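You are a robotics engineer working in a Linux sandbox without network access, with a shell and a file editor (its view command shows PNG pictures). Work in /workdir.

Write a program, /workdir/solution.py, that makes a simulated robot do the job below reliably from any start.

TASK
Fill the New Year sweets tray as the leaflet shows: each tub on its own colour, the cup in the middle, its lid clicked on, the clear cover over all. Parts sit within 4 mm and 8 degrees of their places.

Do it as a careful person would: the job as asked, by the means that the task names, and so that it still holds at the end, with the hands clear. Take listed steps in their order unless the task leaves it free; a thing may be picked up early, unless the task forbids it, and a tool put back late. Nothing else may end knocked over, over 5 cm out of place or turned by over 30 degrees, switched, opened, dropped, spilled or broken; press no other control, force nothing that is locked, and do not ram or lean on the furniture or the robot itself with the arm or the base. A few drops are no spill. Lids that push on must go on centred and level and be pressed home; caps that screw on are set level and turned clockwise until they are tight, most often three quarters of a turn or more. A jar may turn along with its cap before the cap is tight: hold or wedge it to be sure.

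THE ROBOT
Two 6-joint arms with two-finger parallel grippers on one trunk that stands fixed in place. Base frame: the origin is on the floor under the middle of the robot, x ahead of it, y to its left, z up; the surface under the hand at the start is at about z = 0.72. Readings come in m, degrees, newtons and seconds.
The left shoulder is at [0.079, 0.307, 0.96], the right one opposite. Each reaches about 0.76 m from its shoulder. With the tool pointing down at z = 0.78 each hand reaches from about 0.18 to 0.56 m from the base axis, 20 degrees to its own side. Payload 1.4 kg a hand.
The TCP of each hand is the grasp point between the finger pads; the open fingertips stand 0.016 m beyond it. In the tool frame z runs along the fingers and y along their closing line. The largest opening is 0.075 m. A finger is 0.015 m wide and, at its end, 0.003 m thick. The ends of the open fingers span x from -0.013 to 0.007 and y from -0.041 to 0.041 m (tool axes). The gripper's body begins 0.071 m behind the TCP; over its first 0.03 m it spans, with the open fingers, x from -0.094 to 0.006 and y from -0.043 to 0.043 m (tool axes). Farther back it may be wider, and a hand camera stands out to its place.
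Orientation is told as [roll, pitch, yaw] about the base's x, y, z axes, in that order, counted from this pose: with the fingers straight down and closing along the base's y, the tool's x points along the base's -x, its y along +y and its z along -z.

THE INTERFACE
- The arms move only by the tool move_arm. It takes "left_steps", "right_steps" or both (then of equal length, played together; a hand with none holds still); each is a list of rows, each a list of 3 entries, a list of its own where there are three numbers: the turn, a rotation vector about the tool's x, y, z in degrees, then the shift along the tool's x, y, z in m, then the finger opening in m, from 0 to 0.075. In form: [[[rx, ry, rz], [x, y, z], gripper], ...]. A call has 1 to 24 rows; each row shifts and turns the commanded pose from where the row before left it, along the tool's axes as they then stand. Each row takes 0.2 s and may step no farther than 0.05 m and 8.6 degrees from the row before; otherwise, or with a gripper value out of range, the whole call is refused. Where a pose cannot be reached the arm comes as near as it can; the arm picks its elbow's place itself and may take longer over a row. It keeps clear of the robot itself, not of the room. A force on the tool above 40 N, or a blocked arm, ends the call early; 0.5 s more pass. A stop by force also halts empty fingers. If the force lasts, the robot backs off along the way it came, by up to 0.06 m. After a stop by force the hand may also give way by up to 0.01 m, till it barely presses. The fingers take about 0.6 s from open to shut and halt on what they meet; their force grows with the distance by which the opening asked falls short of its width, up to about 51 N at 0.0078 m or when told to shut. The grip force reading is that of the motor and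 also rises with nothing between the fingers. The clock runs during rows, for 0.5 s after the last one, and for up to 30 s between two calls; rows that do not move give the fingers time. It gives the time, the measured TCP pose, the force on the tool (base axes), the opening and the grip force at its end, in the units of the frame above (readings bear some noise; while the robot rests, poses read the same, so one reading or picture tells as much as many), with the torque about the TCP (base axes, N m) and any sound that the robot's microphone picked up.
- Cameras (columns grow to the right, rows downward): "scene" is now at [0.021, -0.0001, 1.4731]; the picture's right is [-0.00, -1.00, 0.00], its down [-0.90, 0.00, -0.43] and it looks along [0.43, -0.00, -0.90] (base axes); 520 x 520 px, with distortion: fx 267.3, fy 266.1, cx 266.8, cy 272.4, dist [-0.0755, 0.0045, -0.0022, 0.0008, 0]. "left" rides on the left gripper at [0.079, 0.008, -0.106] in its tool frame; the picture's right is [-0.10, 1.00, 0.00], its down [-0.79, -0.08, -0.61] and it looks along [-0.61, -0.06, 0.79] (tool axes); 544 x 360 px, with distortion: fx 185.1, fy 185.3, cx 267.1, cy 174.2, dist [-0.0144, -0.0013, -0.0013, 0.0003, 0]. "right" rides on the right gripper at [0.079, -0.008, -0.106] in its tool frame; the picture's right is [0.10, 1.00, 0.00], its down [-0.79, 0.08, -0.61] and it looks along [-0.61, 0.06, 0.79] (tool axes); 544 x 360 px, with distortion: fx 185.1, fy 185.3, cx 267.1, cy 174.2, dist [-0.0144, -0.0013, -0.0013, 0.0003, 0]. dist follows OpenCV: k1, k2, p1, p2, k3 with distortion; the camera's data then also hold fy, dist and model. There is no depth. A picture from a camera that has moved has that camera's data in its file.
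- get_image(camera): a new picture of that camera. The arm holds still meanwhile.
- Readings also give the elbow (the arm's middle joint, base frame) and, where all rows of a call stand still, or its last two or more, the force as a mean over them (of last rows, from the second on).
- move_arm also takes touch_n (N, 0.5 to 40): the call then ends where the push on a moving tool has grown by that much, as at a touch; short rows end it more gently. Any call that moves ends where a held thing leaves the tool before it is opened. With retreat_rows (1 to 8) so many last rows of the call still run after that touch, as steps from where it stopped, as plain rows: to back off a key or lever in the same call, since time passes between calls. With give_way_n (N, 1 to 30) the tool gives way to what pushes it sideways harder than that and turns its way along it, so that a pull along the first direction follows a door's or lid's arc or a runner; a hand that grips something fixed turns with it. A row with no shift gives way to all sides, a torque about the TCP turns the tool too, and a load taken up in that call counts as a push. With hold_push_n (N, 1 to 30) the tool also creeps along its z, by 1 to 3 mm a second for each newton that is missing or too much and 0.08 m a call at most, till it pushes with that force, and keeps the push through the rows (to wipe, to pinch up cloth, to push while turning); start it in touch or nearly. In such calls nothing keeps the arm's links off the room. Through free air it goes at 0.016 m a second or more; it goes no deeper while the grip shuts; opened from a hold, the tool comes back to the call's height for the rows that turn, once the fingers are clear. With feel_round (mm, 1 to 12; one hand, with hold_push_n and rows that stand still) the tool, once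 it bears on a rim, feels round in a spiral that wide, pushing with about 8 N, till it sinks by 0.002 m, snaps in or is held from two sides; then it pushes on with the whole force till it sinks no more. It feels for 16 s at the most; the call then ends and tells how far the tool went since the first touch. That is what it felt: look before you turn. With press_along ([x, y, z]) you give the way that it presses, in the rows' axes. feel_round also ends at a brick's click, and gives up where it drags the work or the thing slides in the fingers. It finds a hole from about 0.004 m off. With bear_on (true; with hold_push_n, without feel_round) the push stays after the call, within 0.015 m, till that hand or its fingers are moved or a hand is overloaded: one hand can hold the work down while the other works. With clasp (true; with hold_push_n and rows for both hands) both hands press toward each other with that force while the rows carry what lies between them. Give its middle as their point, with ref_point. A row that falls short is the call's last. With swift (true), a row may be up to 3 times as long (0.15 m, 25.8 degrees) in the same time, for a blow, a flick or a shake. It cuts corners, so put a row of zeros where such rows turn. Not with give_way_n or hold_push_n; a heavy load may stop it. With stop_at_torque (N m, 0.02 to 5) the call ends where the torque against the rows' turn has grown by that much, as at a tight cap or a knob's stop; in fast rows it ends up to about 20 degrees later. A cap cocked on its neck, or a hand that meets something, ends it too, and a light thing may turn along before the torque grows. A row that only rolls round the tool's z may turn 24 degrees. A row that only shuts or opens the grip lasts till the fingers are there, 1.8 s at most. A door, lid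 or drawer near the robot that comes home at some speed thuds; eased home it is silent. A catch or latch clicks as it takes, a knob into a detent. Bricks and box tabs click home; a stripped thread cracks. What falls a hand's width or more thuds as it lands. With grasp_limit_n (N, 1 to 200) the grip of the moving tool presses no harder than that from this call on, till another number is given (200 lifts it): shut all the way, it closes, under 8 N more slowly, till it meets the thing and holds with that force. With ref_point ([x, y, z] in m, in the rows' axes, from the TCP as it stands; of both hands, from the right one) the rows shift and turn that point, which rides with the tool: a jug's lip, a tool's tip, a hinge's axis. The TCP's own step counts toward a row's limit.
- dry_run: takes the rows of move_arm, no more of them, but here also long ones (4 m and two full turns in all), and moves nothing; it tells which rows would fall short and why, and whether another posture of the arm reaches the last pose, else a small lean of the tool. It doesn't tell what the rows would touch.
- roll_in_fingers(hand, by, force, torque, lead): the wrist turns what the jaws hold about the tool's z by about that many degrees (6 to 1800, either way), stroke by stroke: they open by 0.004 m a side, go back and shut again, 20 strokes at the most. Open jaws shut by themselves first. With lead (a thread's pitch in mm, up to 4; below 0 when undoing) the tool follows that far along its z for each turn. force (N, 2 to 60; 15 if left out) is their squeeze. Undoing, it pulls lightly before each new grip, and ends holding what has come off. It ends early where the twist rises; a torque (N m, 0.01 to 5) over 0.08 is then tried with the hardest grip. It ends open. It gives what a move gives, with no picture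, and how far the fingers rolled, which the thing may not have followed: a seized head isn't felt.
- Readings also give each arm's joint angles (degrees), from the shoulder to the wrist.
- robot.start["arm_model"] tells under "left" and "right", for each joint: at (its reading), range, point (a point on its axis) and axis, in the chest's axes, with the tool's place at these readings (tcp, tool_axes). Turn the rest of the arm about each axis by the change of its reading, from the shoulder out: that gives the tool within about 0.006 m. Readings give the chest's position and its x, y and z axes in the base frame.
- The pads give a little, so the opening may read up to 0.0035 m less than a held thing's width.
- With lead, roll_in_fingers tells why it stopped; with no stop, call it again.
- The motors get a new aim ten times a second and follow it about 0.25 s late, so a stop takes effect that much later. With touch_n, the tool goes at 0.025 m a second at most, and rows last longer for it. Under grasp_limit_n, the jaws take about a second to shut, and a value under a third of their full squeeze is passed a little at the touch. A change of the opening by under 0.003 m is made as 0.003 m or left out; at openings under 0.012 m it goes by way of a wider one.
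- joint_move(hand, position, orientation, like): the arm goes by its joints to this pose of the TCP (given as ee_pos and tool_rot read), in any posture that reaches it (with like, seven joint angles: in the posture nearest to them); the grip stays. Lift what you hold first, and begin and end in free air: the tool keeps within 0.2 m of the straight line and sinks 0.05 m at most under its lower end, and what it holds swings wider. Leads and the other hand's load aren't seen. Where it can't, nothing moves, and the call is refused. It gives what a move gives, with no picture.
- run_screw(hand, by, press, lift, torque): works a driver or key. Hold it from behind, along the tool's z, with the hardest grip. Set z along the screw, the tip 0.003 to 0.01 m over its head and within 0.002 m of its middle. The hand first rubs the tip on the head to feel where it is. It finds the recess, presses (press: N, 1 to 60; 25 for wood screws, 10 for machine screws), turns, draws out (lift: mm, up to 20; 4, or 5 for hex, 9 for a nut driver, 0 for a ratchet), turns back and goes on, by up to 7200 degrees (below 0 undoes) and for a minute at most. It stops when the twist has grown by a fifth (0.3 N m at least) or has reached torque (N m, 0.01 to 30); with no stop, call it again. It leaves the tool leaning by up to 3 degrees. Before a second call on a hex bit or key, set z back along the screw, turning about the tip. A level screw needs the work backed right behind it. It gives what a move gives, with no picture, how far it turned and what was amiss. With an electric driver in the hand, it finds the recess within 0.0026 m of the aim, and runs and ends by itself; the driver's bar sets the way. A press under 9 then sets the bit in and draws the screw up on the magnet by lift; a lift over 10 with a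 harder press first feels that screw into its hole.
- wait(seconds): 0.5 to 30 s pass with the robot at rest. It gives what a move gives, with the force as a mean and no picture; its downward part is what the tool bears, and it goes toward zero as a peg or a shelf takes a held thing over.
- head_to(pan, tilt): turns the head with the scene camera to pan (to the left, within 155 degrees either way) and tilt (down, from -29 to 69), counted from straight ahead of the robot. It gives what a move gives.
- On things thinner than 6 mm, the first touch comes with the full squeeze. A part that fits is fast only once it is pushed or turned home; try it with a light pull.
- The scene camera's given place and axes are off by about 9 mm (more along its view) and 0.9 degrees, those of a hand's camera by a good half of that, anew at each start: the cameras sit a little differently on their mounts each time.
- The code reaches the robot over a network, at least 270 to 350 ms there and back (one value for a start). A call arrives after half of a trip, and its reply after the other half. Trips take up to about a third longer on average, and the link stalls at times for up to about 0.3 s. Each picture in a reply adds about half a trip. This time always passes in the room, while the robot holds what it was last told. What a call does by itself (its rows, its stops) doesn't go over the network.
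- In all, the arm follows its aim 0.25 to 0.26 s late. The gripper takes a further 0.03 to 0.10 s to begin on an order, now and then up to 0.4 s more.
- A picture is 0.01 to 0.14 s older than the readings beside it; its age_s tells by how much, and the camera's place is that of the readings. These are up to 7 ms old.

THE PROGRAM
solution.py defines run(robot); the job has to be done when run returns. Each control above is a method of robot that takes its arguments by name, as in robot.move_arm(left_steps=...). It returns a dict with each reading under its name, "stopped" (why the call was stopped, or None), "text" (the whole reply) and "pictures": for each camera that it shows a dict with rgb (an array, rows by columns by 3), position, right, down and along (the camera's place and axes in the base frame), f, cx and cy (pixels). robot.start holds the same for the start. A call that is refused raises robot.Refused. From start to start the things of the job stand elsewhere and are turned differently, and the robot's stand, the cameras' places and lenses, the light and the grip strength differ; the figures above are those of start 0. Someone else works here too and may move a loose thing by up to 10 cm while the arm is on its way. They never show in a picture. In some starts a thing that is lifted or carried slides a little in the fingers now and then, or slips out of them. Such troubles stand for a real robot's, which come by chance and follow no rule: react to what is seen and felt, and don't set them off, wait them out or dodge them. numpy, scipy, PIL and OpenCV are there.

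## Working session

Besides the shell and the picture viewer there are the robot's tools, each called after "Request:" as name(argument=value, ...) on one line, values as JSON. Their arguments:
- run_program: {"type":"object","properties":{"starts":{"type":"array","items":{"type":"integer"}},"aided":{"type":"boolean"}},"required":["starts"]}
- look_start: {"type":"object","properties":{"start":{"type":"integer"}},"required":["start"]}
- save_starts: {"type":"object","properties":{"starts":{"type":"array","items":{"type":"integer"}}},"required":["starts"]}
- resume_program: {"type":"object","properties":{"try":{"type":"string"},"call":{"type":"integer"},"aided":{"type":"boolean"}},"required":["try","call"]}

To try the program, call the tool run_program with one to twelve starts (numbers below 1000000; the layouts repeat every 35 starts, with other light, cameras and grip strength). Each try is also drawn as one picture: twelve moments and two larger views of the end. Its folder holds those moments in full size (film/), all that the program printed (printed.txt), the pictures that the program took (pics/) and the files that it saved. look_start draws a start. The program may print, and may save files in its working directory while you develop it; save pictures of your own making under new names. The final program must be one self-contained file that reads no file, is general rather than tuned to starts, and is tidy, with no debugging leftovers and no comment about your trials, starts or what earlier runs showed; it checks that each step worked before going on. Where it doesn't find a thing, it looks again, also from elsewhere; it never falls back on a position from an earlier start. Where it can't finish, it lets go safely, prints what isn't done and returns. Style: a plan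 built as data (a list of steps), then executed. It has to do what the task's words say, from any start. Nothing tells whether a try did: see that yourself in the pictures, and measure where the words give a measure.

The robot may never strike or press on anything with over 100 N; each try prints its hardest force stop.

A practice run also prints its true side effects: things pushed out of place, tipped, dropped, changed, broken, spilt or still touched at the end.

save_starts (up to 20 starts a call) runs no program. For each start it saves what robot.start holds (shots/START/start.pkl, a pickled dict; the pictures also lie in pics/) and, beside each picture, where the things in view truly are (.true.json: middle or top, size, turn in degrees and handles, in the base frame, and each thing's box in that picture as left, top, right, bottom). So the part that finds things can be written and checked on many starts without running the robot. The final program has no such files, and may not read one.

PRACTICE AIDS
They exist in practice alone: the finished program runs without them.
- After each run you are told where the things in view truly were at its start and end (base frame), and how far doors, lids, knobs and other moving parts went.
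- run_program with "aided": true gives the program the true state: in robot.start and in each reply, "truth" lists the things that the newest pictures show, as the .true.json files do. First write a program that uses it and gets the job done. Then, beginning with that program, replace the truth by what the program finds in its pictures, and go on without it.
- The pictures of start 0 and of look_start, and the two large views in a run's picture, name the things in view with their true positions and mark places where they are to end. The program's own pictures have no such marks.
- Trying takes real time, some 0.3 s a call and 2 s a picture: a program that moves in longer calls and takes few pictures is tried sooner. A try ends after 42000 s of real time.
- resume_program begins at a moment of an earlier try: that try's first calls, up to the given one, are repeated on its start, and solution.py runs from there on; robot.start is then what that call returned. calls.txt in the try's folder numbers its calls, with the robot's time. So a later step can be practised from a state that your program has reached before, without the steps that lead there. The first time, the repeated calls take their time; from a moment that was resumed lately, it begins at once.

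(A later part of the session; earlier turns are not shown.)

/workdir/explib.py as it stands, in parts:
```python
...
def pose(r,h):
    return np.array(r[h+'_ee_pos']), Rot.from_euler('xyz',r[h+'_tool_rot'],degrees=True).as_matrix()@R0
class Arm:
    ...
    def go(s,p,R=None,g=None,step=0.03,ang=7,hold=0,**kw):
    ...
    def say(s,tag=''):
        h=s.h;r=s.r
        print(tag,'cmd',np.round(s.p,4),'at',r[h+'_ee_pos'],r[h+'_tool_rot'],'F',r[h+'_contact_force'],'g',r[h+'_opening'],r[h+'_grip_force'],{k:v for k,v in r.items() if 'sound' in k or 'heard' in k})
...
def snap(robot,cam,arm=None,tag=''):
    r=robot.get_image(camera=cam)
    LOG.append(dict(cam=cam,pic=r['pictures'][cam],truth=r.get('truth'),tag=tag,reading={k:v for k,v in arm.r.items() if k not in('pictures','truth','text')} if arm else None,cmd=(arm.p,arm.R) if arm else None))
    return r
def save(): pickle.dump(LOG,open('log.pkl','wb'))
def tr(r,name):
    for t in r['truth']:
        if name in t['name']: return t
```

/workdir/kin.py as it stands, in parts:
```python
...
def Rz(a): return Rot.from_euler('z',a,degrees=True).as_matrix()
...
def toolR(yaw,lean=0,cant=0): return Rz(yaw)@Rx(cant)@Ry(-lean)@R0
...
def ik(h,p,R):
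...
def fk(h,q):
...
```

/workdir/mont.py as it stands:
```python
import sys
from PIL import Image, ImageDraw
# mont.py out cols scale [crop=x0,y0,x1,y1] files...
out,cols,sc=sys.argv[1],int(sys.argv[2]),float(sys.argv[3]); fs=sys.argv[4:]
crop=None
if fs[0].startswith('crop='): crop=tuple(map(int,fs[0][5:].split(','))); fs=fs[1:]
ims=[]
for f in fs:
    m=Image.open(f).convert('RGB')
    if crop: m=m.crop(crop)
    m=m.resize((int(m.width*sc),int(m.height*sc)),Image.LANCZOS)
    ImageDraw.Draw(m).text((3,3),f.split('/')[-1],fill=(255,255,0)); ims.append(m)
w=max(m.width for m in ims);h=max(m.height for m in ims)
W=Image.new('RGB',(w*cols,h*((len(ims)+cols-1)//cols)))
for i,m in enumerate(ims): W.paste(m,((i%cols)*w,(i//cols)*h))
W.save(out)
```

View /workdir/v/a.png

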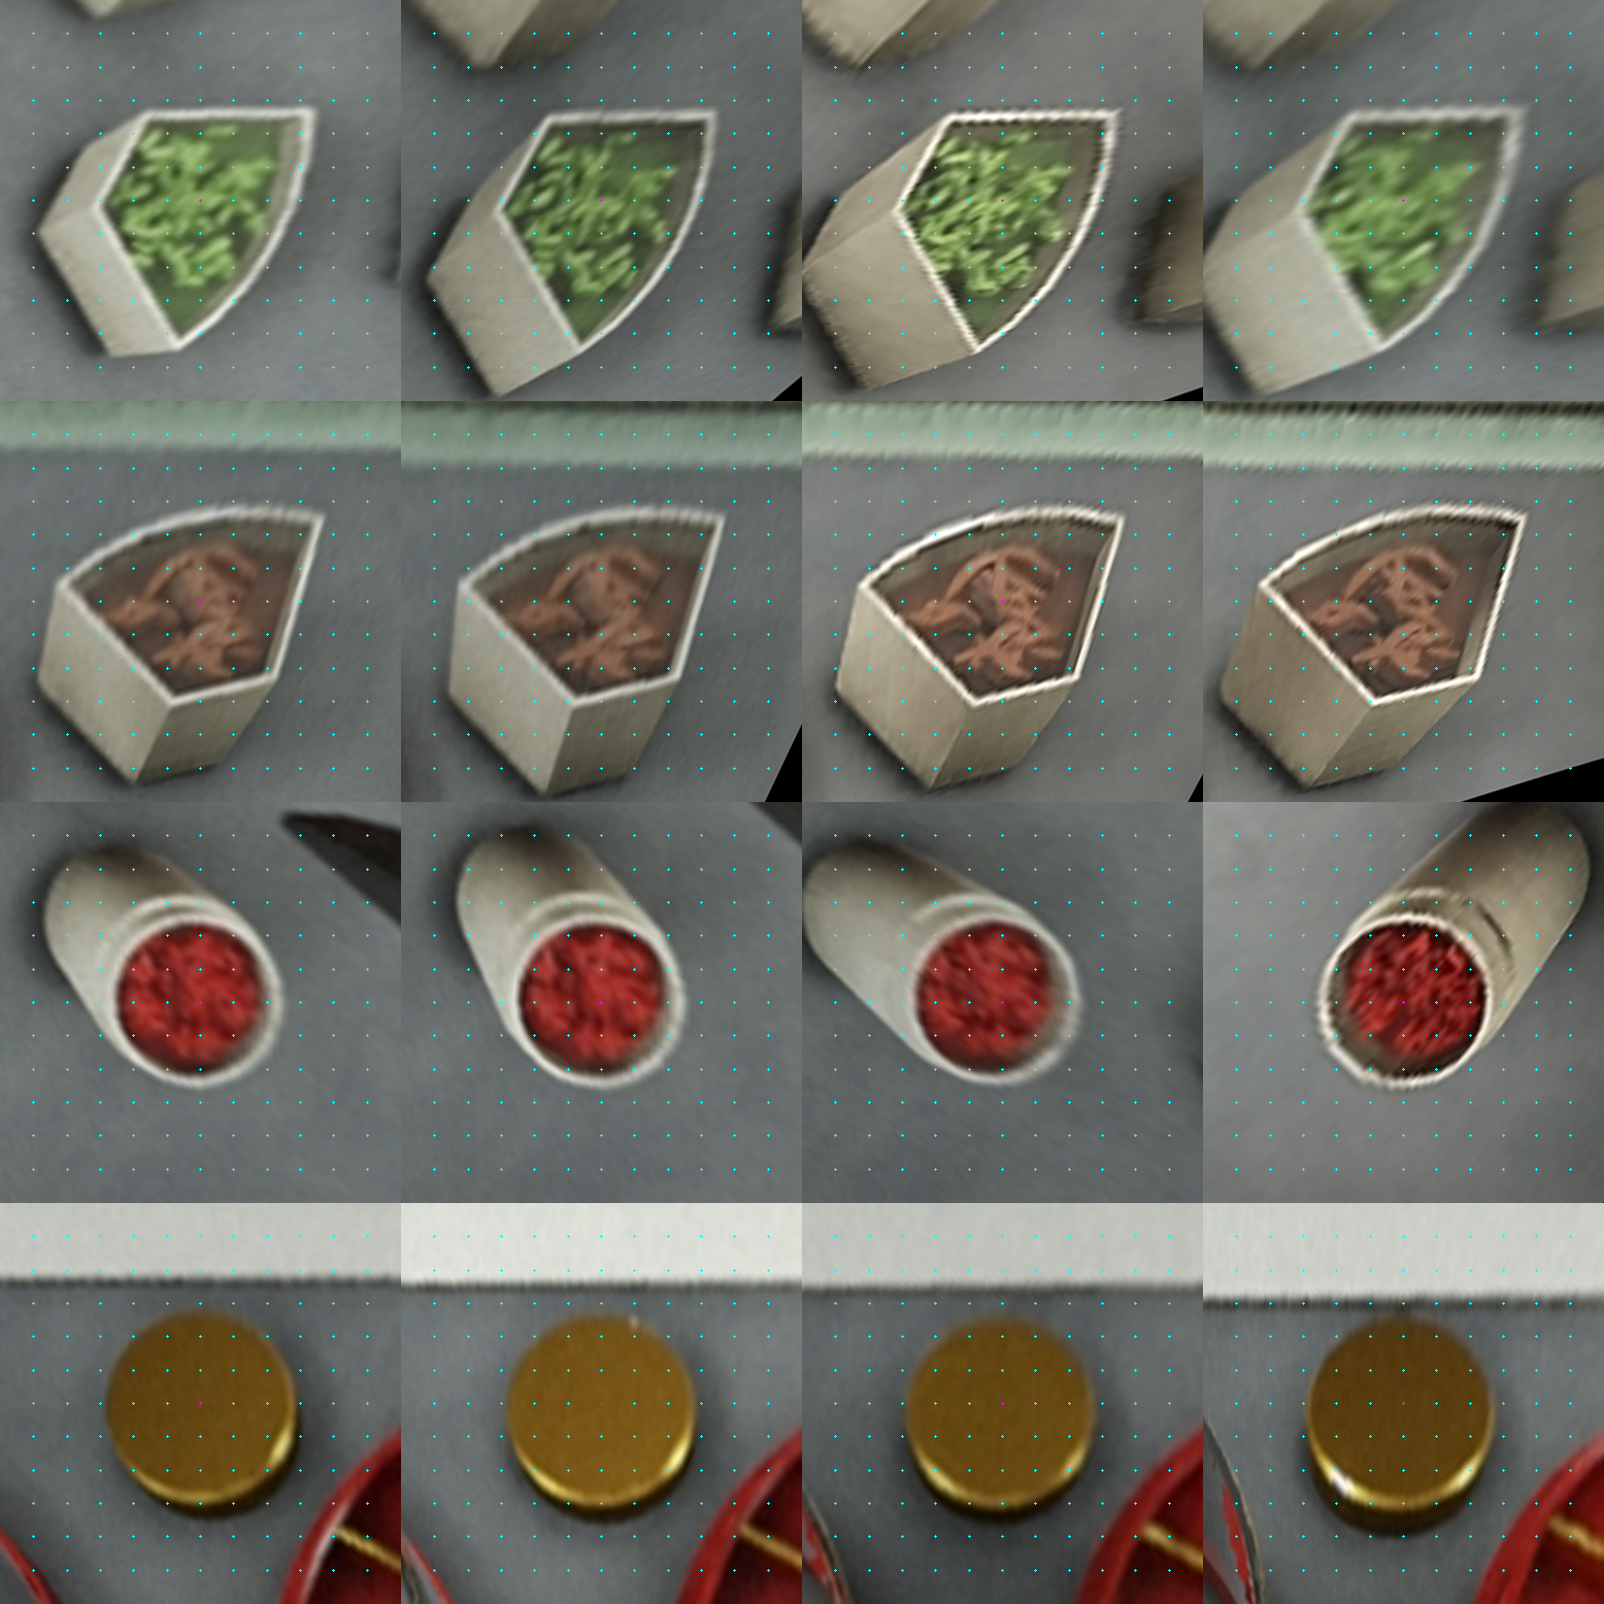

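```bash
cd /workdir; cat >> explib.py <<'E'
OFFS={1:{'right':[-0.39,0.19,0.33,0.46,0.19,0.82],'left':[-0.48,0.88,-0.79,1.76,0.95,0.59]}}
def shift(h,p,R,q,off):
    a,A,_,_=fk(h,q); b,B,_,_=fk(h,np.array(q)+off); return p+b-a,B@A.T@R
class Arm2(Arm):
    off=np.zeros(6)
    def true(s):
        q=np.array(s.r[s.h+'_joint angles'])[[0,1,3,4,5,6]]; return shift(s.h,*pose(s.r,s.h),q,s.off)
    def to(s,p,R,settle=0,**kw):
        p=np.array(p,float)
        for i in range(settle+1):
            s.p,s.R=pose(s.r,s.h)
            a,A=shift(s.h,p,R,ik(s.h,p,R)[0],-s.off)
            s.go(a,A,**kw)
            t,T=s.true(); e=np.linalg.norm(t-p)
            x=[v for k,v in s.r.items() if 'reach' in k]
            if settle or x: print('   err',np.round((t-p)*1e3,1),np.round(np.degrees(Rot.from_matrix(T@R.T).as_rotvec()),1),x)
            if e<0.0006 or s.r['stopped']: break
        return s.r
    def grip(s,g,n=None,hold=3):
        s.g=g; kw={} if n is None else dict(grasp_limit_n=n)
        s.r=s.robot.move_arm(**{s.h+'_steps':[[[0,0,0],[0,0,0],g]]*hold},**kw); s.say('grip')
def show(r,name):
    t=tr(r,name); print('   TRUE',name,t and (t['centre'],t['yaw'],t['tilt']))
E
cat > solution.py <<'E'
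import sys; sys.path.insert(0,'/workdir')
from explib import *
def run(robot):
    L,A=Arm2(robot,'left'),Arm2(robot,'right')
    for X in (L,A): X.off=np.array(OFFS[1][X.h])
    L.go([0.20,0.36,0.95],toolR(0))
    A.go([0.40,-0.08,0.86],toolR(0))
    for ax in (0,1,2):
        o=[]
        for d in [1]*5+[-1]*8:
            p=A.p.copy();p[ax]+=d*0.001; A.go(p); o.append(np.round((pose(A.r,'right')[0]-A.p)*1e3,1).tolist())
        print(ax,o)
    # dither
    for amp in (0.006,0.003):
      for v in ([0.03,0.03,-0.02],[-0.03,-0.03,0.02]):
        A.go(A.p+v); e0=np.round((pose(A.r,'right')[0]-A.p)*1e3,1)
        pts=[amp*(1-k/10)*(-1)**k*np.array([1,0.6,1]) for k in range(11)]; rows=[];last=np.zeros(3)
        for q in pts: rows.append([[0,0,0],(q-last).tolist(),0.075]); last=q
        A.r=robot.move_arm(right_steps=rows); print('dither',amp,e0,np.round((pose(A.r,'right')[0]-A.p)*1e3,1))
    # kumquat -> its compartment
    R=toolR(121-90); P=np.array([0.26,-0.193,0.755])
    A.to(P+[0,0,0.07],R,settle=3); snap(robot,'right',A,'hover')
    A.to(P+[0,0,0.03],R,settle=3); snap(robot,'right',A,'hover')
    A.to(P,R,settle=3); snap(robot,'right',A,'down')
    A.grip(0,12); show(snap(robot,'right',A,'grip'),'kumq')
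    A.to(P+[0,0,0.07],R,settle=1); A.say(); show(snap(robot,'right',A,'held'),'kumq')
    R=toolR(0); Q=np.array([0.46,0.08-0.0603,0.76])
    A.to(Q+[0,0,0.07],R,settle=1); show(snap(robot,'right',A,'held'),'kumq')
    A.to(Q+[0,0,0.022],R,settle=4); r=snap(robot,'right',A,'held'); show(r,'kumq')
    c=np.array(tr(r,'kumq')['centre']); Q[:2]+=Q[:2]-c[:2]
    A.to(Q+[0,0,0.018],R,settle=4); r=snap(robot,'right',A,'held'); show(r,'kumq')
    A.to(Q+[0,0,-0.01],R,touch_n=4,step=0.005); A.say('touch'); print(A.true()[0],A.r['text'][:200]); r=snap(robot,'right',A,'held'); show(r,'kumq');show(r,'lacq')
    A.grip(0,hold=2); print(A.true()[0])
    A.grip(0.066); r=snap(robot,'right',A,'rel'); show(r,'kumq');show(r,'lacq')
    A.to(Q+[0,0,0.06],R); r=snap(robot,'right',A,'rel'); show(r,'kumq');show(r,'lacq')
    save()
E
```

```text
(no output)
```

Request:
run_program(starts=[1], aided=true)

```text
start 1: the program ran to its end; ended at 109 s after 89 calls; force stops 0; side effects: none; picture: runs/006_start1/film.png
truly, at the start (base frame, m): lacquer sweets tray middle [0.46, 0.08, 0.729], turned -90.0 degrees; candied kumquat tub middle [0.26, -0.193, 0.737], turned 121.0 degrees; coconut ribbon tub middle [0.251, -0.082, 0.737], turned -57.0 degrees; pumpkin seed tub middle [0.398, -0.084, 0.737], turned -119.0 degrees; candied ginger tub middle [0.565, -0.239, 0.737], turned -179.0 degrees; candied tamarind tub middle [0.5, -0.082, 0.737], turned 14.0 degrees; lotus seed tub middle [0.408, -0.212, 0.737], turned -161.0 degrees; melon seed cup middle [0.306, 0.078, 0.743], turned 34.0 degrees; clear tray cover middle [0.441, 0.328, 0.759], turned -91.0 degrees; gold cup lid middle [0.545, 0.198, 0.725], turned 180.0 degrees; blue phin cup middle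 [0.44, -0.33, 0.75], turned -90.0 degrees; small coffee glass middle [0.387, -0.41, 0.759], turned -90.0 degrees; gold phin lid middle [0.545, -0.33, 0.737], turned -90.0 degrees; small coffee glass middle [0.475, -0.415, 0.759], turned -90.0 degrees; lantern leaflet middle [0.686, 0.22, 0.853], turned 90.0 degrees
truly, at the end (base frame, m): lacquer sweets tray middle [0.46, 0.08, 0.729], turned -90.0 degrees; candied kumquat tub middle [0.449, 0.014, 0.757], turned 86.0 degrees; coconut ribbon tub middle [0.251, -0.082, 0.737], turned -57.0 degrees; pumpkin seed tub middle [0.398, -0.084, 0.737], turned -119.0 degrees; candied ginger tub middle [0.565, -0.239, 0.737], turned -179.0 degrees; candied tamarind tub middle [0.5, -0.082, 0.737], turned 14.0 degrees; lotus seed tub middle [0.408, -0.212, 0.737], turned -161.0 degrees; melon seed cup middle [0.306, 0.078, 0.743], turned 34.0 degrees; clear tray cover middle [0.441, 0.328, 0.759], turned -91.0 degrees; gold cup lid middle [0.545, 0.198, 0.725], turned 180.0 degrees; lantern leaflet middle [0.686, 0.22, 0.853], turned 90.0 degrees; sweets tray leaflet middle [0.708, -0.204, 0.853], turned -90.0 degrees; blue phin cup middle [0.44, -0.33, 0.75], turned -90.0 degrees; gold phin lid middle [0.545, -0.33, 0.737], turned -90.0 degrees; small coffee glass middle [0.387, -0.41, 0.759], turned -90.0 degrees; small coffee glass middle [0.475, -0.415, 0.759], turned -90.0 degrees
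w 1: joint 4 at its end (1 is at the shoulder); short by 0.018 m and 1.0 degrees)']
   err [-12.4 -14.4  30.1] [ 0.1 -0.5  1.4] ["row 1 (row 1: the arm can't take that pose from this posture; short by 0.017 m and 1.0 degrees)"]
   err [-11.  -13.4  29.5] [ 0.3 -0.7  1.4] ["row 1 (row 1: the arm can't take that pose from this posture; short by 0.015 m and 1.0 degrees)"]
   err [-11.5 -12.8  25.8] [ 0.2 -0.6  1.4] ["row 1 (row 1: the arm can't take that pose from this posture; short by 0.015 m and 1.0 degrees)"]
   TRUE kumq ([0.448, 0.005, 0.789], 91.0, 1)
   err [-22.7 -27.2  29.6] [ 0.3 -0.8  1.4] ["row 1 (row 1: the arm can't take that pose from this posture; short by 0.023 m and 1.0 degrees)"]
   err [-23.1 -26.8  27. ] [ 0.2 -0.7  0.9] ["row 1 (row 1: the arm can't take that pose from this posture; short by 0.022 m and 1.0 degrees)"]
   err [-23.2 -27.3  25.3] [ 0.1 -0.5  0.9] ["row 1 (row 1: the arm can't take that pose from this posture; short by 0.022 m and 1.0 degrees)"]
   err [-23.3 -26.3  25.1] [ 0.2 -0.6  0.9] ["row 1 (row 1: the arm can't take that pose from this posture; short by 0.02 m and 0.0 degrees)"]
   err [-23.5 -25.4  24.6] [ 0.2 -0.6  0.9] ["row 1 (row 1: the arm can't take that pose from this posture; short by 0.02 m and 1.0 degrees)"]
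   TRUE kumq ([0.448, 0.008, 0.784], 91.0, 0)
   err [-23.7 -25.2  48.4] [ 0.1 -0.5  0.9] ["row 2 (row 2: the arm can't take that pose from this posture; short by 0.006 m and 0.0 degrees)"]
touch cmd [0.4727 0.0392 0.7527] at [0.4488, 0.0138, 0.801] [0.8, -1.2, 2.1] F [-0.7, -0.7, -0.5] g 0.0513 12.6 {}
[0.44826627 0.00921496 0.79835464] t: 103.0
left_ee_pos: [0.1986, 0.361, 0.9513]
left_tool_rot: [0.4, 0.3, -0.1]
left_contact_force: [0.0, 0.1, 1.4]
left_torque: [0.03, 0.07, -0.02]
left_opening: 0.0751
left_grip_force: 0.1
left_joint 
   TRUE kumq ([0.448, 0.008, 0.78], 91.0, 0)
   TRUE lacq ([0.46, 0.08, 0.729], -90.0, 0)
grip cmd [0.4727 0.0392 0.7527] at [0.4488, 0.0138, 0.801] [0.8, -1.2, 2.1] F [0.0, -0.6, 0.4] g 0.0513 12.7 {}
[0.44826627 0.00921496 0.79835464]
grip cmd [0.4727 0.0392 0.7527] at [0.4493, 0.0148, 0.8013] [1.1, -1.3, 2.0] F [-0.6, -1.0, -1.1] g 0.0664 0.0 {}
   TRUE kumq ([0.449, 0.014, 0.757], 86.0, 20)
   TRUE lacq ([0.46, 0.08, 0.729], -90.0, 0)
   err [-23.2 -24.2 -21.4] [ 0.4 -0.6  0.8] ["row 1 (row 1: the arm can't take that pose from this posture; short by 0.021 m and 1.0 degrees)"]
   TRUE kumq ([0.449, 0.014, 0.757], 86.0, 20)
   TRUE lacq ([0.46, 0.08, 0.729], -90.0, 0)
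```

```bash
cd /workdir; head -32 runs/006_start1/printed.txt | cut -c1-330; P=runs/006_start1/pics; F=$(ls $P/*right.png | sed -n '2,5p;6p;8p'); python3 mont.py v/a.png 3 1.6 crop=80,0,480,260 $F
```

```text
0 [[-0.4, 0.3, 0.1], [0.0, 1.2, 0.3], [0.7, 1.5, 1.2], [0.5, 0.6, 1.5], [-0.5, 0.7, 1.5], [0.6, 1.0, 1.6], [0.3, 0.5, 0.5], [-1.0, 1.1, -0.9], [0.2, 0.0, -1.3], [0.6, -0.9, -1.4], [0.3, 0.5, -2.0], [0.7, -0.9, -2.9], [0.1, -1.2, -2.2]]
1 [[-0.2, -1.9, -2.3], [-0.7, -2.0, -1.8], [0.0, -1.6, -1.2], [0.1, -2.7, -1.1], [-0.6, -1.7, -0.8], [0.6, -1.0, -0.1], [0.3, 0.1, -0.3], [-0.7, -0.4, -1.4], [-0.1, -0.2, -1.4], [-0.8, 0.0, -1.5], [-0.5, 0.5, -1.5], [0.1, 0.0, -2.3], [-0.8, 0.4, -2.3]]
2 [[-1.0, 0.5, -2.7], [-1.7, -0.4, -2.9], [-1.5, 0.3, -2.7], [-1.7, 0.1, -2.7], [-1.3, -0.4, -3.3], [-1.2, -0.1, -2.1], [-1.1, -0.1, -1.1], [-0.3, -0.5, -0.2], [-0.3, 0.4, 0.5], [0.4, 0.5, 0.7], [0.8, 0.1, 1.2], [1.0, 0.1, 2.0], [0.7, 1.0, 2.9]]
dither 0.006 [ 1.  -2.4  4.1] [-0.2 -0.8  0.4]
dither 0.006 [0.3 1.2 0.4] [ 0.9 -0.1  0.5]
dither 0.003 [1.1 0.3 1.7] [ 0.8 -0.1 -0.1]
dither 0.003 [-0.6  0.7 -2.7] [ 0.1 -1.3 -0.8]
   err [-2.8  0.3 -1.2] [-0.  -0.  -0.3] []
   err [0.1 0.4 0.4] [ 0.1 -0.2 -0.1] []
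   err [3.5 0.7 1.8] [ 0.  -0.1  0.3] []
   err [-1.  -2.  -0.6] [-0.1  0.4  0.1] []
   err [-0.7  0.3 -0.9] [-0.  -0.  -0.1] []
   err [-0.6 -0.5 -0.8] [-0.   0.2 -0.3] []
   err [3.7 2.7 3. ] [ 0.3 -0.6  0.2] []
   err [-0.3  0.8 -0.5] [ 0.2  0.2 -0. ] []
   err [-0.5  0.4 -0.4] [-0.2  0.   0.1] []
   err [-1.  -0.9 -0.7] [-0.1  0.1 -0. ] []
grip cmd [ 0.2639 -0.1892  0.7559] at [0.2618, -0.1903, 0.7555] [0.0, -0.8, 32.4] F [0.6, 0.9, -0.6] g 0.0513 12.3 {}
   TRUE kumq ([0.26, -0.194, 0.737], 121.0, 0)
   err [-1.5 -0.9 -3.3] [0.  0.1 0.2] []
   err [-1.5 -0.3 -0.5] [-0.1  0.4 -0.1] []
 cmd [ 0.2634 -0.1895  0.8263] at [0.2619, -0.1898, 0.8257] [0.3, -0.6, 32.1] F [-2.1, -1.2, -2.3] g 0.0513 12.6 {}
   TRUE kumq ([0.261, -0.193, 0.807], 121.0, 0)
   err [-14.  -18.9   4.9] [ 0.2 -0.8  2.6] ['row 10 (row 10: joint 4 at its end (1 is at the shoulder); short by 0.028 m and 3.0 degrees)']
   err [-13.8 -18.9   4.9] [ 0.2 -0.7  2.5] ['row 1 (row 1: joint 4 at its end (1 is at the shoulder); short by 0.024 m and 3.0 degrees)']
   TRUE kumq ([0.445, 0.001, 0.816], 93.0, 1)
   err [-11.5 -15.5  46.8] [ 0.6 -1.2  2.1] ['row 1 (row 1: joint 4 at its end (1 is at the shoulder); short by 0.018 m and 1.0 degrees)']
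   err [-10.9 -14.5  38. ] [ 0.5 -1.1  1.8] ['row 1 (row 1: joint 4 at its end (1 is at the shoulder); short by 0.018 m and 1.0 degrees)']
   err [-12.4 -14.4  30.1] [ 0.1 -0.5  1.4] ["row 1 (row 1: the arm can't take that pose from this posture; short by 0.017 m and 1.0 degrees)"]
   err [-11.  -13.4  29.5] [ 0.3 -0.7  1.4] ["row 1 (row 1: the arm can't take that pose from this posture; short by 0.015 m and 1.0 degrees)"]
   err [-11.5 -12.8  25.8] [ 0.2 -0.6  1.4] ["row 1 (row 1: the arm can't take that pose from this posture; short by 0.015 m and 1.0 degrees)"]
   TRUE kumq ([0.448, 0.005, 0.789], 91.0, 1)
```

View /workdir/v/a.png

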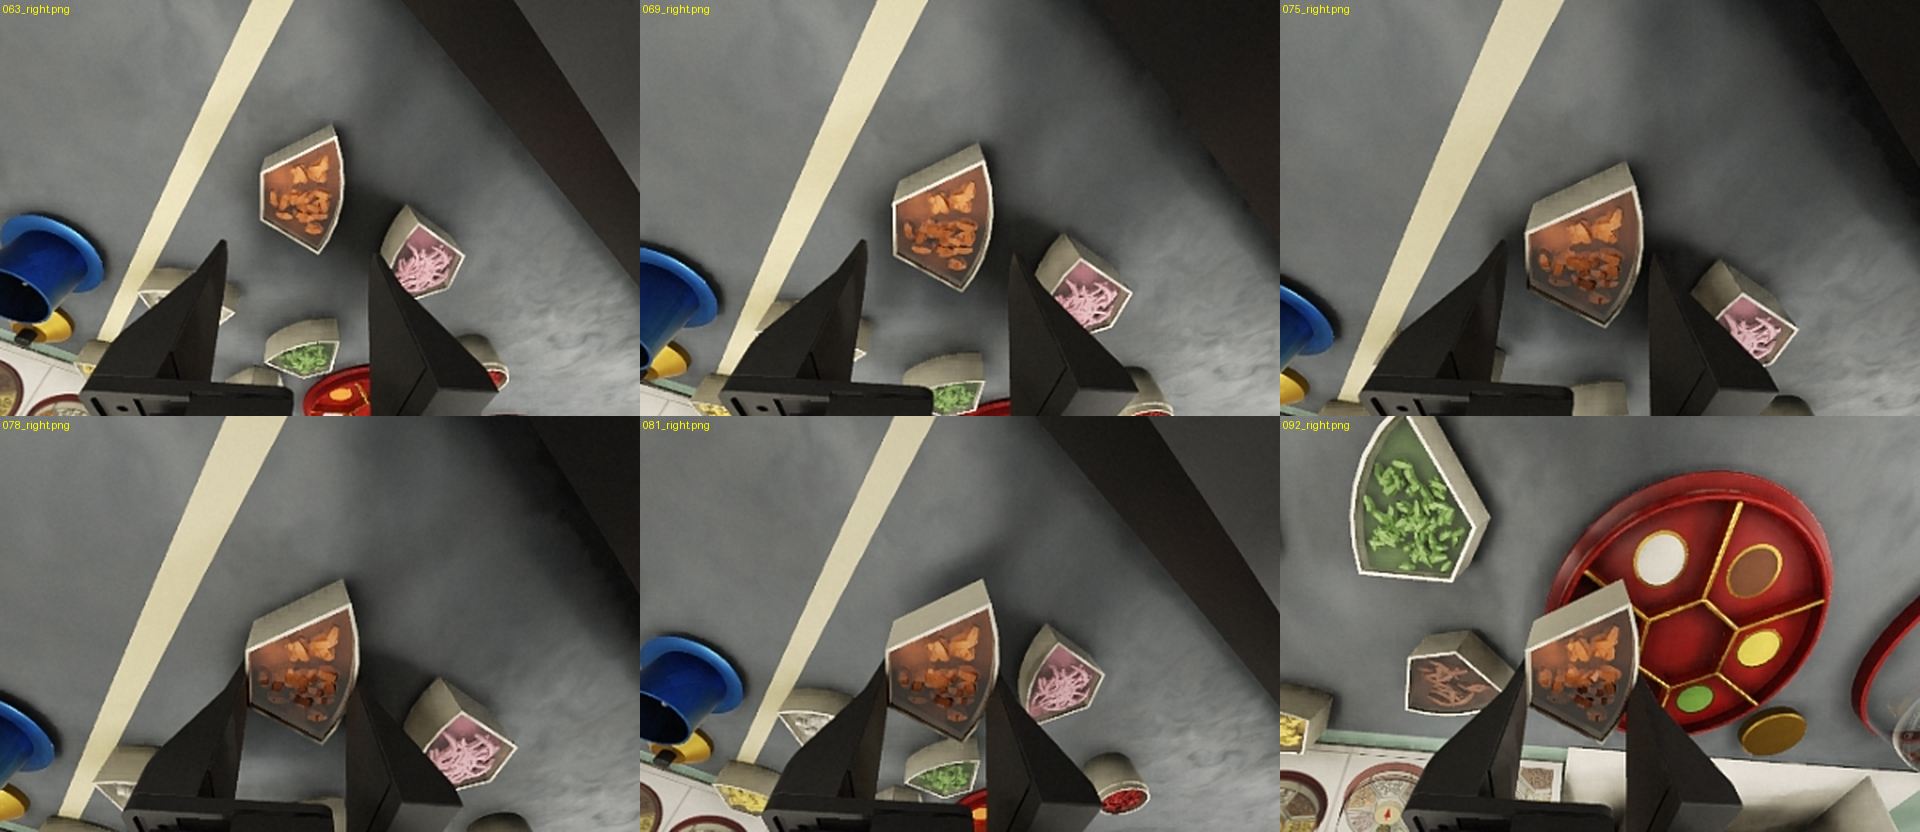

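```bash
cd /workdir; cat > solution.py <<'E'
import sys; sys.path.insert(0,'/workdir')
from explib import *
def run(robot):
    L,A=Arm2(robot,'left'),Arm2(robot,'right')
    for X in (L,A): X.off=np.array(OFFS[1][X.h])
    L.go([0.20,0.36,0.95],toolR(0))
    up=lambda z:np.array([0,0,z])
    R=toolR(121-90,15); P=np.array([0.26,-0.193,0.755])
    A.to(P+up(.07),R); A.to(P+up(.02),R,settle=1); A.to(P,R,settle=2)
    A.grip(0,12); A.to(P+up(.07),R); show(snap(robot,'right',A,'held'),'kumq')
    R=toolR(0,15); Q=np.array([0.46,0.08-0.0603,0.76]); print(ik('right',Q+up(.05),R))
    A.to(Q+up(.05),R)
    for d in ([0,0],[0.002,0],[0,0.0025],[0,-0.0025],[0.0035,0],[0,0]):
        print('== offset',d)
        A.to(Q+up(.02)+np.r_[d,0],R,settle=3); r=snap(robot,'right',A,'held'); show(r,'kumq')
        A.to(Q+up(-.008)+np.r_[d,0],R,touch_n=4,step=0.005); A.say('touch'); print(A.true()[0],[ (k,v) for k,v in A.r.items() if 'left' not in k and 'right' not in k and k not in('text','truth','pictures') and 'chest' not in k]); r=snap(robot,'right',A,'held'); show(r,'kumq');show(r,'lacq')
        Q[:2]=np.array(tr(r,'lacq')['centre'][:2])+[0,-0.0603]
    A.grip(0.066); A.to(Q+up(.06),R); r=snap(robot,'right',A,'rel'); show(r,'kumq');show(r,'lacq')
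    # crosswise grasps
    for name,f in (('tama',8),('ging',15)):
        A.grip(0.075)
        t=tr(r,name); a=np.radians(t['yaw']); P=np.array(t['centre'][:2]+[0.755])-0.012*np.array([np.cos(a),np.sin(a),0])
        R=toolR((t['yaw']+90)%180-90,20)
        A.to(P+up(.07),R); A.to(P+up(.02),R,settle=1); A.to(P,R,settle=2); snap(robot,'right',A,'cross')
        A.grip(0,f,hold=6); show(snap(robot,'right',A,'cross'),name)
        A.to(P+up(.02),R); A.say(); show(snap(robot,'right',A,'cross'),name)
        A.to(P+up(.02),Rz(30)@R); A.say(); show(snap(robot,'right',A,'cross'),name)
        A.to(P+up(.02),R);A.to(P,R); A.grip(0.075); A.to(P+up(.07),R); r=snap(robot,'right',A,'cross'); show(r,name)
    A.to([0.35,-0.2,0.85],toolR(0)); A.go([0.20,-0.42,0.95],toolR(0))
    # cup, lid, cover with the left hand
    A=L; r=snap(robot,'scene'); T=np.array(tr(r,'lacq')['centre'][:2]+[0])
    R=toolR(-30,10); P=np.array(tr(r,'melon')['centre'][:2]+[0.772])
    A.to(P+up(.07),R); snap(robot,'left',A,'cup'); A.to(P+up(.02),R,settle=1); A.to(P,R,settle=2); A.grip(0,12); A.to(P+up(.06),R); show(snap(robot,'left',A,'cup'),'melon')
    Q=T+up(0.777); A.to(Q+up(.06),R); A.to(Q+up(.02),R,settle=3); show(snap(robot,'left',A,'cup'),'melon')
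    A.to(Q+up(-.008),R,touch_n=4,step=0.005); A.say('touch'); print(A.true()[0]); A.grip(0.066); A.to(Q+up(.06),R); A.grip(0.075); r=snap(robot,'left',A,'cup'); show(r,'melon');show(r,'lacq')
    R=toolR(-15,20); P=np.array(tr(r,'gold cup')['centre'][:2]+[0.7385])
    A.to(P+up(.09),R); snap(robot,'left',A,'lid'); A.to(P+up(.02),R,settle=1); A.to(P,R,settle=2); snap(robot,'left',A,'lid'); A.grip(0,12); A.to(P+up(.08),R); show(snap(robot,'left',A,'lid'),'gold cup')
    Q=np.array(tr(r,'melon')['centre'][:2]+[0.7385+0.051]); A.to(Q+up(.03),R); A.to(Q+up(.005),R,settle=3); show(snap(robot,'left',A,'lid'),'gold cup')
    A.to(Q+up(-.02),R,touch_n=4,step=0.005); A.say('touch'); print(A.true()[0]); show(snap(robot,'left',A,'lid'),'gold cup'); A.grip(0.07); A.to(Q+up(.03),R); r=snap(robot,'left',A,'lid'); show(r,'gold cup')
    A.grip(0,200); Q=np.array(tr(r,'melon')['centre'][:2]+[0.78])-R@[0,0,0.016]
    A.to(Q+up(.01),R,settle=2)
    for f in (5,10,20,30):
        A.to(Q+up(-.04),R,touch_n=f,step=0.005); A.say('press'); print(A.true()[0],A.r['stopped'],[l for l in A.r['text'].split('\n') if l.split(':')[0].split('_')[0] not in('left','right','t','chest position','chest axes','head pan, tilt')]); r=snap(robot,'left',A,'press'); print(tr(r,'gold cup'))
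        A.to(Q+up(.01),R,settle=1)
    A.to(Q+up(.06),R); A.grip(0.05); snap(robot,'left',A,'lidon'); r=snap(robot,'scene')
    R=toolR(-30,10); P=np.array(tr(r,'clear')['centre'][:2]+[0.797])
    A.to(P+up(.06),R); snap(robot,'left',A,'cover'); A.to(P+up(.02),R,settle=1); A.to(P,R,settle=2); snap(robot,'left',A,'cover'); A.grip(0,25); A.to(P+up(.07),R); A.say(); show(snap(robot,'left',A,'cover'),'clear')
    Q=np.array(tr(r,'lacq')['centre'][:2]+[0.802]); A.to(Q+up(.065),R); show(snap(robot,'left',A,'cover'),'clear'); A.to(Q+up(.022),R,settle=3); show(snap(robot,'left',A,'cover'),'clear')
    A.to(Q+up(-.008),R,touch_n=4,step=0.005); A.say('touch'); print(A.true()[0]); A.grip(0.05); A.to(Q+up(.06),R); r=snap(robot,'left',A,'cover'); print(tr(r,'clear'));show(r,'lacq')
    save()
E
sed -i "s/if settle or x: print/if (settle and (i==settle or e<0.0006)) or x: print/" explib.py
```

```text
(no output)
```

Request:
run_program(starts=[1], aided=true)

```text
start 1: the program ran to its end; ended at 238 s after 185 calls; force stops 0; side effects: none; picture: runs/007_start1/film.png
truly, at the start (base frame, m): lacquer sweets tray middle [0.46, 0.08, 0.729], turned -90.0 degrees; candied kumquat tub middle [0.26, -0.193, 0.737], turned 121.0 degrees; coconut ribbon tub middle [0.251, -0.082, 0.737], turned -57.0 degrees; pumpkin seed tub middle [0.398, -0.084, 0.737], turned -119.0 degrees; candied ginger tub middle [0.565, -0.239, 0.737], turned -179.0 degrees; candied tamarind tub middle [0.5, -0.082, 0.737], turned 14.0 degrees; lotus seed tub middle [0.408, -0.212, 0.737], turned -161.0 degrees; melon seed cup middle [0.306, 0.078, 0.743], turned 34.0 degrees; clear tray cover middle [0.441, 0.328, 0.759], turned -91.0 degrees; gold cup lid middle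 [0.545, 0.198, 0.725], turned 180.0 degrees; blue phin cup middle [0.44, -0.33, 0.75], turned -90.0 degrees; small coffee glass middle [0.387, -0.41, 0.759], turned -90.0 degrees; gold phin lid middle [0.545, -0.33, 0.737], turned -90.0 degrees; small coffee glass middle [0.475, -0.415, 0.759], turned -90.0 degrees; lantern leaflet middle [0.686, 0.22, 0.853], turned 90.0 degrees
truly, at the end (base frame, m): lacquer sweets tray middle [0.46, 0.08, 0.729], turned -90.0 degrees; candied kumquat tub middle [0.26, -0.193, 0.737], turned 121.0 degrees; coconut ribbon tub middle [0.251, -0.082, 0.737], turned -57.0 degrees; pumpkin seed tub middle [0.398, -0.084, 0.737], turned -119.0 degrees; candied ginger tub middle [0.544, -0.237, 0.737], turned -180.0 degrees; candied tamarind tub middle [0.532, -0.072, 0.737], turned 14.0 degrees; lotus seed tub middle [0.408, -0.212, 0.737], turned -161.0 degrees; melon seed cup middle [0.459, 0.08, 0.75], turned 43.0 degrees; clear tray cover middle [0.459, 0.08, 0.766], turned -90.0 degrees; gold cup lid middle [0.459, 0.08, 0.773], turned 180.0 degrees; small coffee glass middle [0.387, -0.41, 0.759], turned -90.0 degrees; lantern leaflet middle [0.686, 0.22, 0.853], turned 90.0 degrees; blue phin cup middle [0.44, -0.33, 0.75], turned -90.0 degrees; small coffee glass middle [0.475, -0.415, 0.759], turned -90.0 degrees; coffee serving board middle [0.415, -0.62, 0.729], turned -90.0 degrees; sweets tray leaflet middle [0.708, -0.204, 0.853], turned -90.0 degrees
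n about the tool's z of: [130.0, -100.0]", "stopped in row 8 (left hand): the force on the tool changed by as much as was asked; the commanded pose now lies on the row's line, as far along as the tool got"]
{'name': 'gold cup lid', 'centre': [0.457, 0.081, 0.775], 'size': [0.057, 0.057, 0.011], 'yaw': 178.0, 'tilt': 10, 'foot_top_z': [0.764, 0.786]}
   err [-1.6  1.1 -1.3] [0.3 0.4 0. ] []
press cmd [0.4571 0.0736 0.7596] at [0.4643, 0.0686, 0.7964] [-1.5, -23.7, -16.0] F [-3.1, 0.8, 12.2] g 0.0 45.8 {'heard': 'snap'}
[0.46321965 0.07634028 0.79179606] None ["left joints allow a turn about the tool's z of: [130.0, -100.0]", 'heard: snap']
{'name': 'gold cup lid', 'centre': [0.461, 0.079, 0.773], 'size': [0.057, 0.057, 0.011], 'yaw': 180.0, 'tilt': 0, 'foot_top_z': [0.767, 0.778]}
   err [  0.8   0.8 -10.9] [-0.1  0.3  0.1] []
press cmd [0.4571 0.0736 0.7596] at [0.4571, 0.074, 0.7951] [-1.4, -21.4, -15.8] F [-1.6, -0.1, 18.3] g 0.0 46.5 {}
[0.45592532 0.08169135 0.79077069] None ["left joints allow a turn about the tool's z of: [130.0, -100.0]"]
{'name': 'gold cup lid', 'centre': [0.459, 0.08, 0.773], 'size': [0.057, 0.057, 0.011], 'yaw': 180.0, 'tilt': 0, 'foot_top_z': [0.767, 0.778]}
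   err [  0.4  -0.1 -11.7] [ 0.1 -0.4  0. ] []
grip cmd [0.4566 0.0739 0.8591] at [0.4454, 0.0792, 0.8368] [-0.5, -17.5, -16.2] F [0.4, -0.1, -0.5] g 0.0502 0.1 {}
   err [ 0.1 -0.5  0.5] [-0.1 -0.  -0.2] []
   err [-1.1  0.  -2. ] [-0.   0.1  0.1] []
grip cmd [0.4464 0.3226 0.7996] at [0.4457, 0.3232, 0.7973] [0.6, -12.1, -31.6] F [-0.3, -1.1, 0.5] g 0.0246 23.5 {}
 cmd [0.446  0.3226 0.8692] at [0.4418, 0.3233, 0.8655] [0.0, -11.4, -31.2] F [-1.5, -0.2, -4.7] g 0.0244 23.4 {}
   TRUE clear ([0.435, 0.325, 0.827], -90.0, 1)
   TRUE clear ([0.458, 0.08, 0.834], -91.0, 0)
   err [-1.4  1.2 -2.2] [0.1 0.2 0.1] []
   TRUE clear ([0.454, 0.082, 0.786], -90.0, 1)
STOP stopped in row 5 (left hand): the force on the tool changed by as much as was asked; the commanded pose now lies on the row's line, as far along as the tool got
touch cmd [0.4625 0.0711 0.8184] at [0.4625, 0.0711, 0.8184] [-0.7, -12.5, -31.1] F [4.6, -2.9, -2.3] g 0.0244 23.5 {}
[0.46087854 0.07903232 0.81489478]
grip cmd [0.4625 0.0711 0.8184] at [0.463, 0.0713, 0.8175] [-0.7, -12.7, -31.1] F [1.0, -0.4, -0.5] g 0.0496 0.1 {}
{'name': 'clear tray cover', 'centre': [0.459, 0.08, 0.766], 'size': [0.194, 0.194, 0.078], 'yaw': -90.0, 'tilt': 0, 'foot_top_z': [0.727, 0.805]}
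   TRUE lacq ([0.46, 0.08, 0.729], -90.0, 0)
```

```bash
cd /workdir; grep -v "TRUE lacq ([0.46, 0.08, 0.729], -90.0, 0)" runs/007_start1/printed.txt | sed 's/the force on the tool changed.*/touch/' | cut -c1-200 | awk 'NR<=12 || (NR>=50)' | head -75; python3 -c "
import pickle
from PIL import Image
L=pickle.load(open('runs/007_start1/log.pkl','rb'))
for i,e in enumerate(L): Image.fromarray(e['pic']['rgb']).save(f'v/p{i}.png')
print([(i,e['tag']) for i,e in enumerate(L)])"
```

```text
   err [2.7 1.9 2.4] [ 0.2 -0.4 -0.1] ["row 1 (row 1: the arm would meet the robot's body; short by 0.005 m and 0.0 degrees)"]
   err [ 2.7  1.9 22.4] [ 0.2 -0.4 -0.1] ["row 1 (row 1: the arm would meet the robot's body; short by 0.022 m and 0.0 degrees)"]
   err [ 2.7  1.9 22.4] [ 0.2 -0.4 -0.1] ["row 1 (row 1: the arm would meet the robot's body; short by 0.023 m and 0.0 degrees)"]
   err [ 2.7  1.9 22.4] [ 0.2 -0.4 -0.1] ["row 1 (row 1: the arm would meet the robot's body; short by 0.023 m and 0.0 degrees)"]
grip cmd [ 0.264  -0.1892  0.7567] at [0.2649, -0.1889, 0.7776] [-0.3, -15.9, 32.5] F [0.7, 0.0, 0.0] g 0.0 0.1 {}
   TRUE kumq ([0.26, -0.193, 0.737], 121.0, 0)
(array([38.59850533, 59.71664382, 52.87893191, 55.57690821, 99.29203578,
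       37.63391938]), np.float64(0.48653750936553836))
== offset [0, 0]
   err [0.5 1.1 0.2] [ 0.1 -0.1  0.2] []
   TRUE kumq ([0.26, -0.193, 0.737], 121.0, 0)
STOP stopped in row 3 (right hand): touch
   err [ 0.7 -0.2  1.4] [ 0.1 -0.1 -0.1] []
   TRUE kumq ([0.26, -0.193, 0.737], 121.0, 0)
STOP stopped in row 2 (right hand): touch
touch cmd [0.4626 0.025  0.7866] at [0.4626, 0.025, 0.7866] [0.8, -15.9, 0.9] F [-0.2, -0.9, -0.4] g 0.0 0.0 {}
[0.4618021  0.01979541 0.78330229] [('stopped', "stopped in row 2 (right hand): touch
   TRUE kumq ([0.26, -0.193, 0.737], 121.0, 0)
   TRUE lacq ([0.46, 0.08, 0.729], -90.0, 0)
grip cmd [0.4626 0.025  0.7866] at [0.4622, 0.0254, 0.7842] [0.8, -16.1, 0.9] F [-0.4, 0.1, 0.0] g 0.0664 0.1 {}
   TRUE kumq ([0.26, -0.193, 0.737], 121.0, 0)
   TRUE lacq ([0.46, 0.08, 0.729], -90.0, 0)
grip cmd [0.4606 0.0247 0.8233] at [0.4606, 0.0246, 0.8244] [0.8, -15.7, 1.0] F [-0.3, 0.1, 0.3] g 0.0751 0.1 {}
   err [ 0.4 -0.2  0.3] [ 0.1 -0.3 -0.1] []
   err [ 0.2  0.  -0.8] [-0.1  0.1 -0. ] []
grip cmd [ 0.491  -0.0799  0.7583] at [0.4909, -0.0798, 0.757] [0.5, -20.8, 15.4] F [0.9, -0.3, 0.8] g 0.0 33.1 {}
   TRUE tama ([0.531, -0.072, 0.737], 15.0, 0)
 cmd [ 0.4909 -0.08    0.7784] at [0.489, -0.0814, 0.7716] [-0.1, -20.1, 15.3] F [1.6, 0.0, -1.2] g 0.0 33.1 {}
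   TRUE tama ([0.531, -0.072, 0.737], 15.0, 0)
 cmd [ 0.4912 -0.0799  0.7784] at [0.4919, -0.0793, 0.7817] [-0.8, -21.1, 45.2] F [-5.1, -2.6, 0.2] g 0.0 33.8 {}
   TRUE tama ([0.531, -0.072, 0.737], 15.0, 0)
grip cmd [ 0.491  -0.0799  0.7583] at [0.4932, -0.0775, 0.7615] [0.2, -21.2, 15.1] F [0.1, -1.0, 0.1] g 0.0751 0.0 {}
   TRUE tama ([0.532, -0.072, 0.737], 14.0, 0)
grip cmd [ 0.4906 -0.0802  0.8285] at [0.4885, -0.0812, 0.8232] [-0.1, -20.4, 15.1] F [0.4, 0.1, -1.0] g 0.0751 0.1 {}
   err [-1.   0.6 -2.6] [0.1 0.4 0.1] []
   err [-0.5  0.7 -2.4] [-0.2  0.1  0.1] []
grip cmd [ 0.581  -0.2348  0.7586] at [0.5804, -0.2341, 0.7554] [0.0, -21.0, 2.2] F [-0.1, 0.5, 0.1] g 0.0006 0.1 {}
   TRUE ging ([0.544, -0.237, 0.737], -180.0, 0)
 cmd [ 0.5809 -0.2348  0.7786] at [0.5774, -0.2359, 0.7723] [0.0, -20.1, 2.1] F [5.2, 0.6, -2.2] g 0.0006 0.1 {}
   TRUE ging ([0.544, -0.237, 0.737], -180.0, 0)
 cmd [ 0.5812 -0.2348  0.7786] at [0.5843, -0.2329, 0.7843] [-1.2, -21.7, 32.6] F [5.0, 0.6, -0.7] g 0.0006 0.1 {}
   TRUE ging ([0.544, -0.237, 0.737], -180.0, 0)
grip cmd [ 0.581  -0.2348  0.7586] at [0.5813, -0.2347, 0.7625] [0.0, -21.4, 2.1] F [-1.5, -0.1, 0.9] g 0.0751 0.1 {}
   TRUE ging ([0.544, -0.237, 0.737], -180.0, 0)
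   err [-1.   0.3 -1.3] [ 0.  -0.1 -0.2] []
   err [-1.5  0.9 -1. ] [ 0.2  0.4 -0.1] []
grip cmd [0.3059 0.0712 0.7744] at [0.3047, 0.0722, 0.7732] [-1.2, -11.2, -31.3] F [-0.7, 0.3, 0.5] g 0.0539 10.0 {}
   TRUE melon ([0.307, 0.083, 0.8], 34.0, 0)
   err [1.  0.5 0.6] [0.  0.1 0.1] []
   TRUE melon ([0.463, 0.078, 0.771], 34.0, 0)
STOP stopped in row 6 (left hand): touch
touch cmd [0.4593 0.0745 0.787 ] at [0.4593, 0.0745, 0.787] [-0.8, -11.3, -31.1] F [0.2, 0.8, 0.1] g 0.0539 10.2 {}
[0.45747612 0.08248426 0.78352101]
grip cmd [0.4593 0.0745 0.787 ] at [0.4601, 0.0742, 0.7869] [-0.7, -11.6, -31.0] F [-0.2, -1.2, 0.6] g 0.0658 0.0 {}
grip cmd [0.4616 0.0721 0.8404] at [0.4612, 0.0724, 0.838] [-1.0, -12.1, -31.1] F [1.9, -0.9, -0.2] g 0.0748 0.1 {}
   TRUE melon ([0.46, 0.08, 0.755], 33.0, 14)
   TRUE lacq ([0.46, 0.08, 0.729], -90.0, 0)
   err [-0.5  1.1 -2.2] [-0.1  0.2  0.1] []
   err [ 1.2 -0.4 -0.9] [ 0.1 -0.1 -0. ] []
grip cmd [0.5492 0.1905 0.7436] at [0.5513, 0.1902, 0.7433] [-0.5, -22.2, -16.1] F [0.0, 0.8, -0.6] g 0.0554 14.7 {}
   TRUE gold cup ([0.54, 0.195, 0.8], 179.0, 1)
   err [-0.9  0.4 -0.4] [ 0.2  0.2 -0.1] []
   TRUE gold cup ([0.455, 0.082, 0.78], 179.0, 10)
STOP stopped in row 3 (left hand): touch
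touch cmd [0.4598 0.0732 0.7981] at [0.4598, 0.0732, 0.7981] [-1.1, -21.0, -16.0] F [-1.1, 1.1, -0.9] g 0.0554 14.7 {}
[0.45859038 0.08092176 0.79381382]
   TRUE gold cup ([0.455, 0.081, 0.779], 179.0, 13)
grip cmd [0.4598 0.0732 0.7981] at [0.4611, 0.0717, 0.798] [-1.2, -21.5, -16.0] F [-1.6, 0.9, 0.5] g 0.0702 0.1 {}
   TRUE gold cup ([0.456, 0.081, 0.775], 178.0, 10)
grip cmd [0.4611 0.0723 0.8237] at [0.4617, 0.072, 0.8222] [-1.3, -21.6, -15.9] F [1.3, -0.3, 0.4] g 0.0 45.8 {}
   err [-0.3  0.   0.3] [ 0.   0.1 -0.1] []
STOP stopped in row 4 (left hand): touch
press cmd [0.4575 0.074  0.8017] at [0.4575, 0.074, 0.8017] [-1.3, -21.8, -15.9] F [-0.5, 0.5, 0.5] g 0.0 46.0 {}
[0.45636729 0.08166755 0.79738125] stopped in row 4 (left hand): touch
{'name': 'gold cup lid', 'centre': [0.456, 0.081, 0.775], 'size': [0.057, 0.057, 0.011], 'yaw': 178.0, 'tilt': 10, 'foot_top_z': [0.764, 0.787]}
[(0, 'held'), (1, 'held'), (2, 'held'), (3, 'held'), (4, 'held'), (5, 'held'), (6, 'held'), (7, 'held'), (8, 'held'), (9, 'held'), (10, 'held'), (11, 'held'), (12, 'held'), (13, 'rel'), (14, 'cross'), (15, 'cross'), (16, 'cross'), (17, 'cross'), (18, 'cross'), (19, 'cross'), (20, 'cross'), (21, 'cross'), (22, 'cross'), (23, 'cross'), (24, ''), (25, 'cup'), (26, 'cup'), (27, 'cup'), (28, 'cup'), (29, 'lid'), (30, 'lid'), (31, 'lid'), (32, 'lid'), (33, 'lid'), (34, 'lid'), (35, 'press'), (36, 'press'), (37, 'press'), (38, 'press'), (39, 'lidon'), (40, ''), (41, 'cover'), (42, 'cover'), (43, 'cover'), (44, 'cover'), (45, 'cover'), (46, 'cover')]
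```

```bash
cd /workdir; python3 mont.py v/a.png 4 1.25 crop=70,0,470,260 v/p{25,26,27,28,29,30,31,32,35,39,41,42,43,44,45,46}.png
```

```text
(no output)
```

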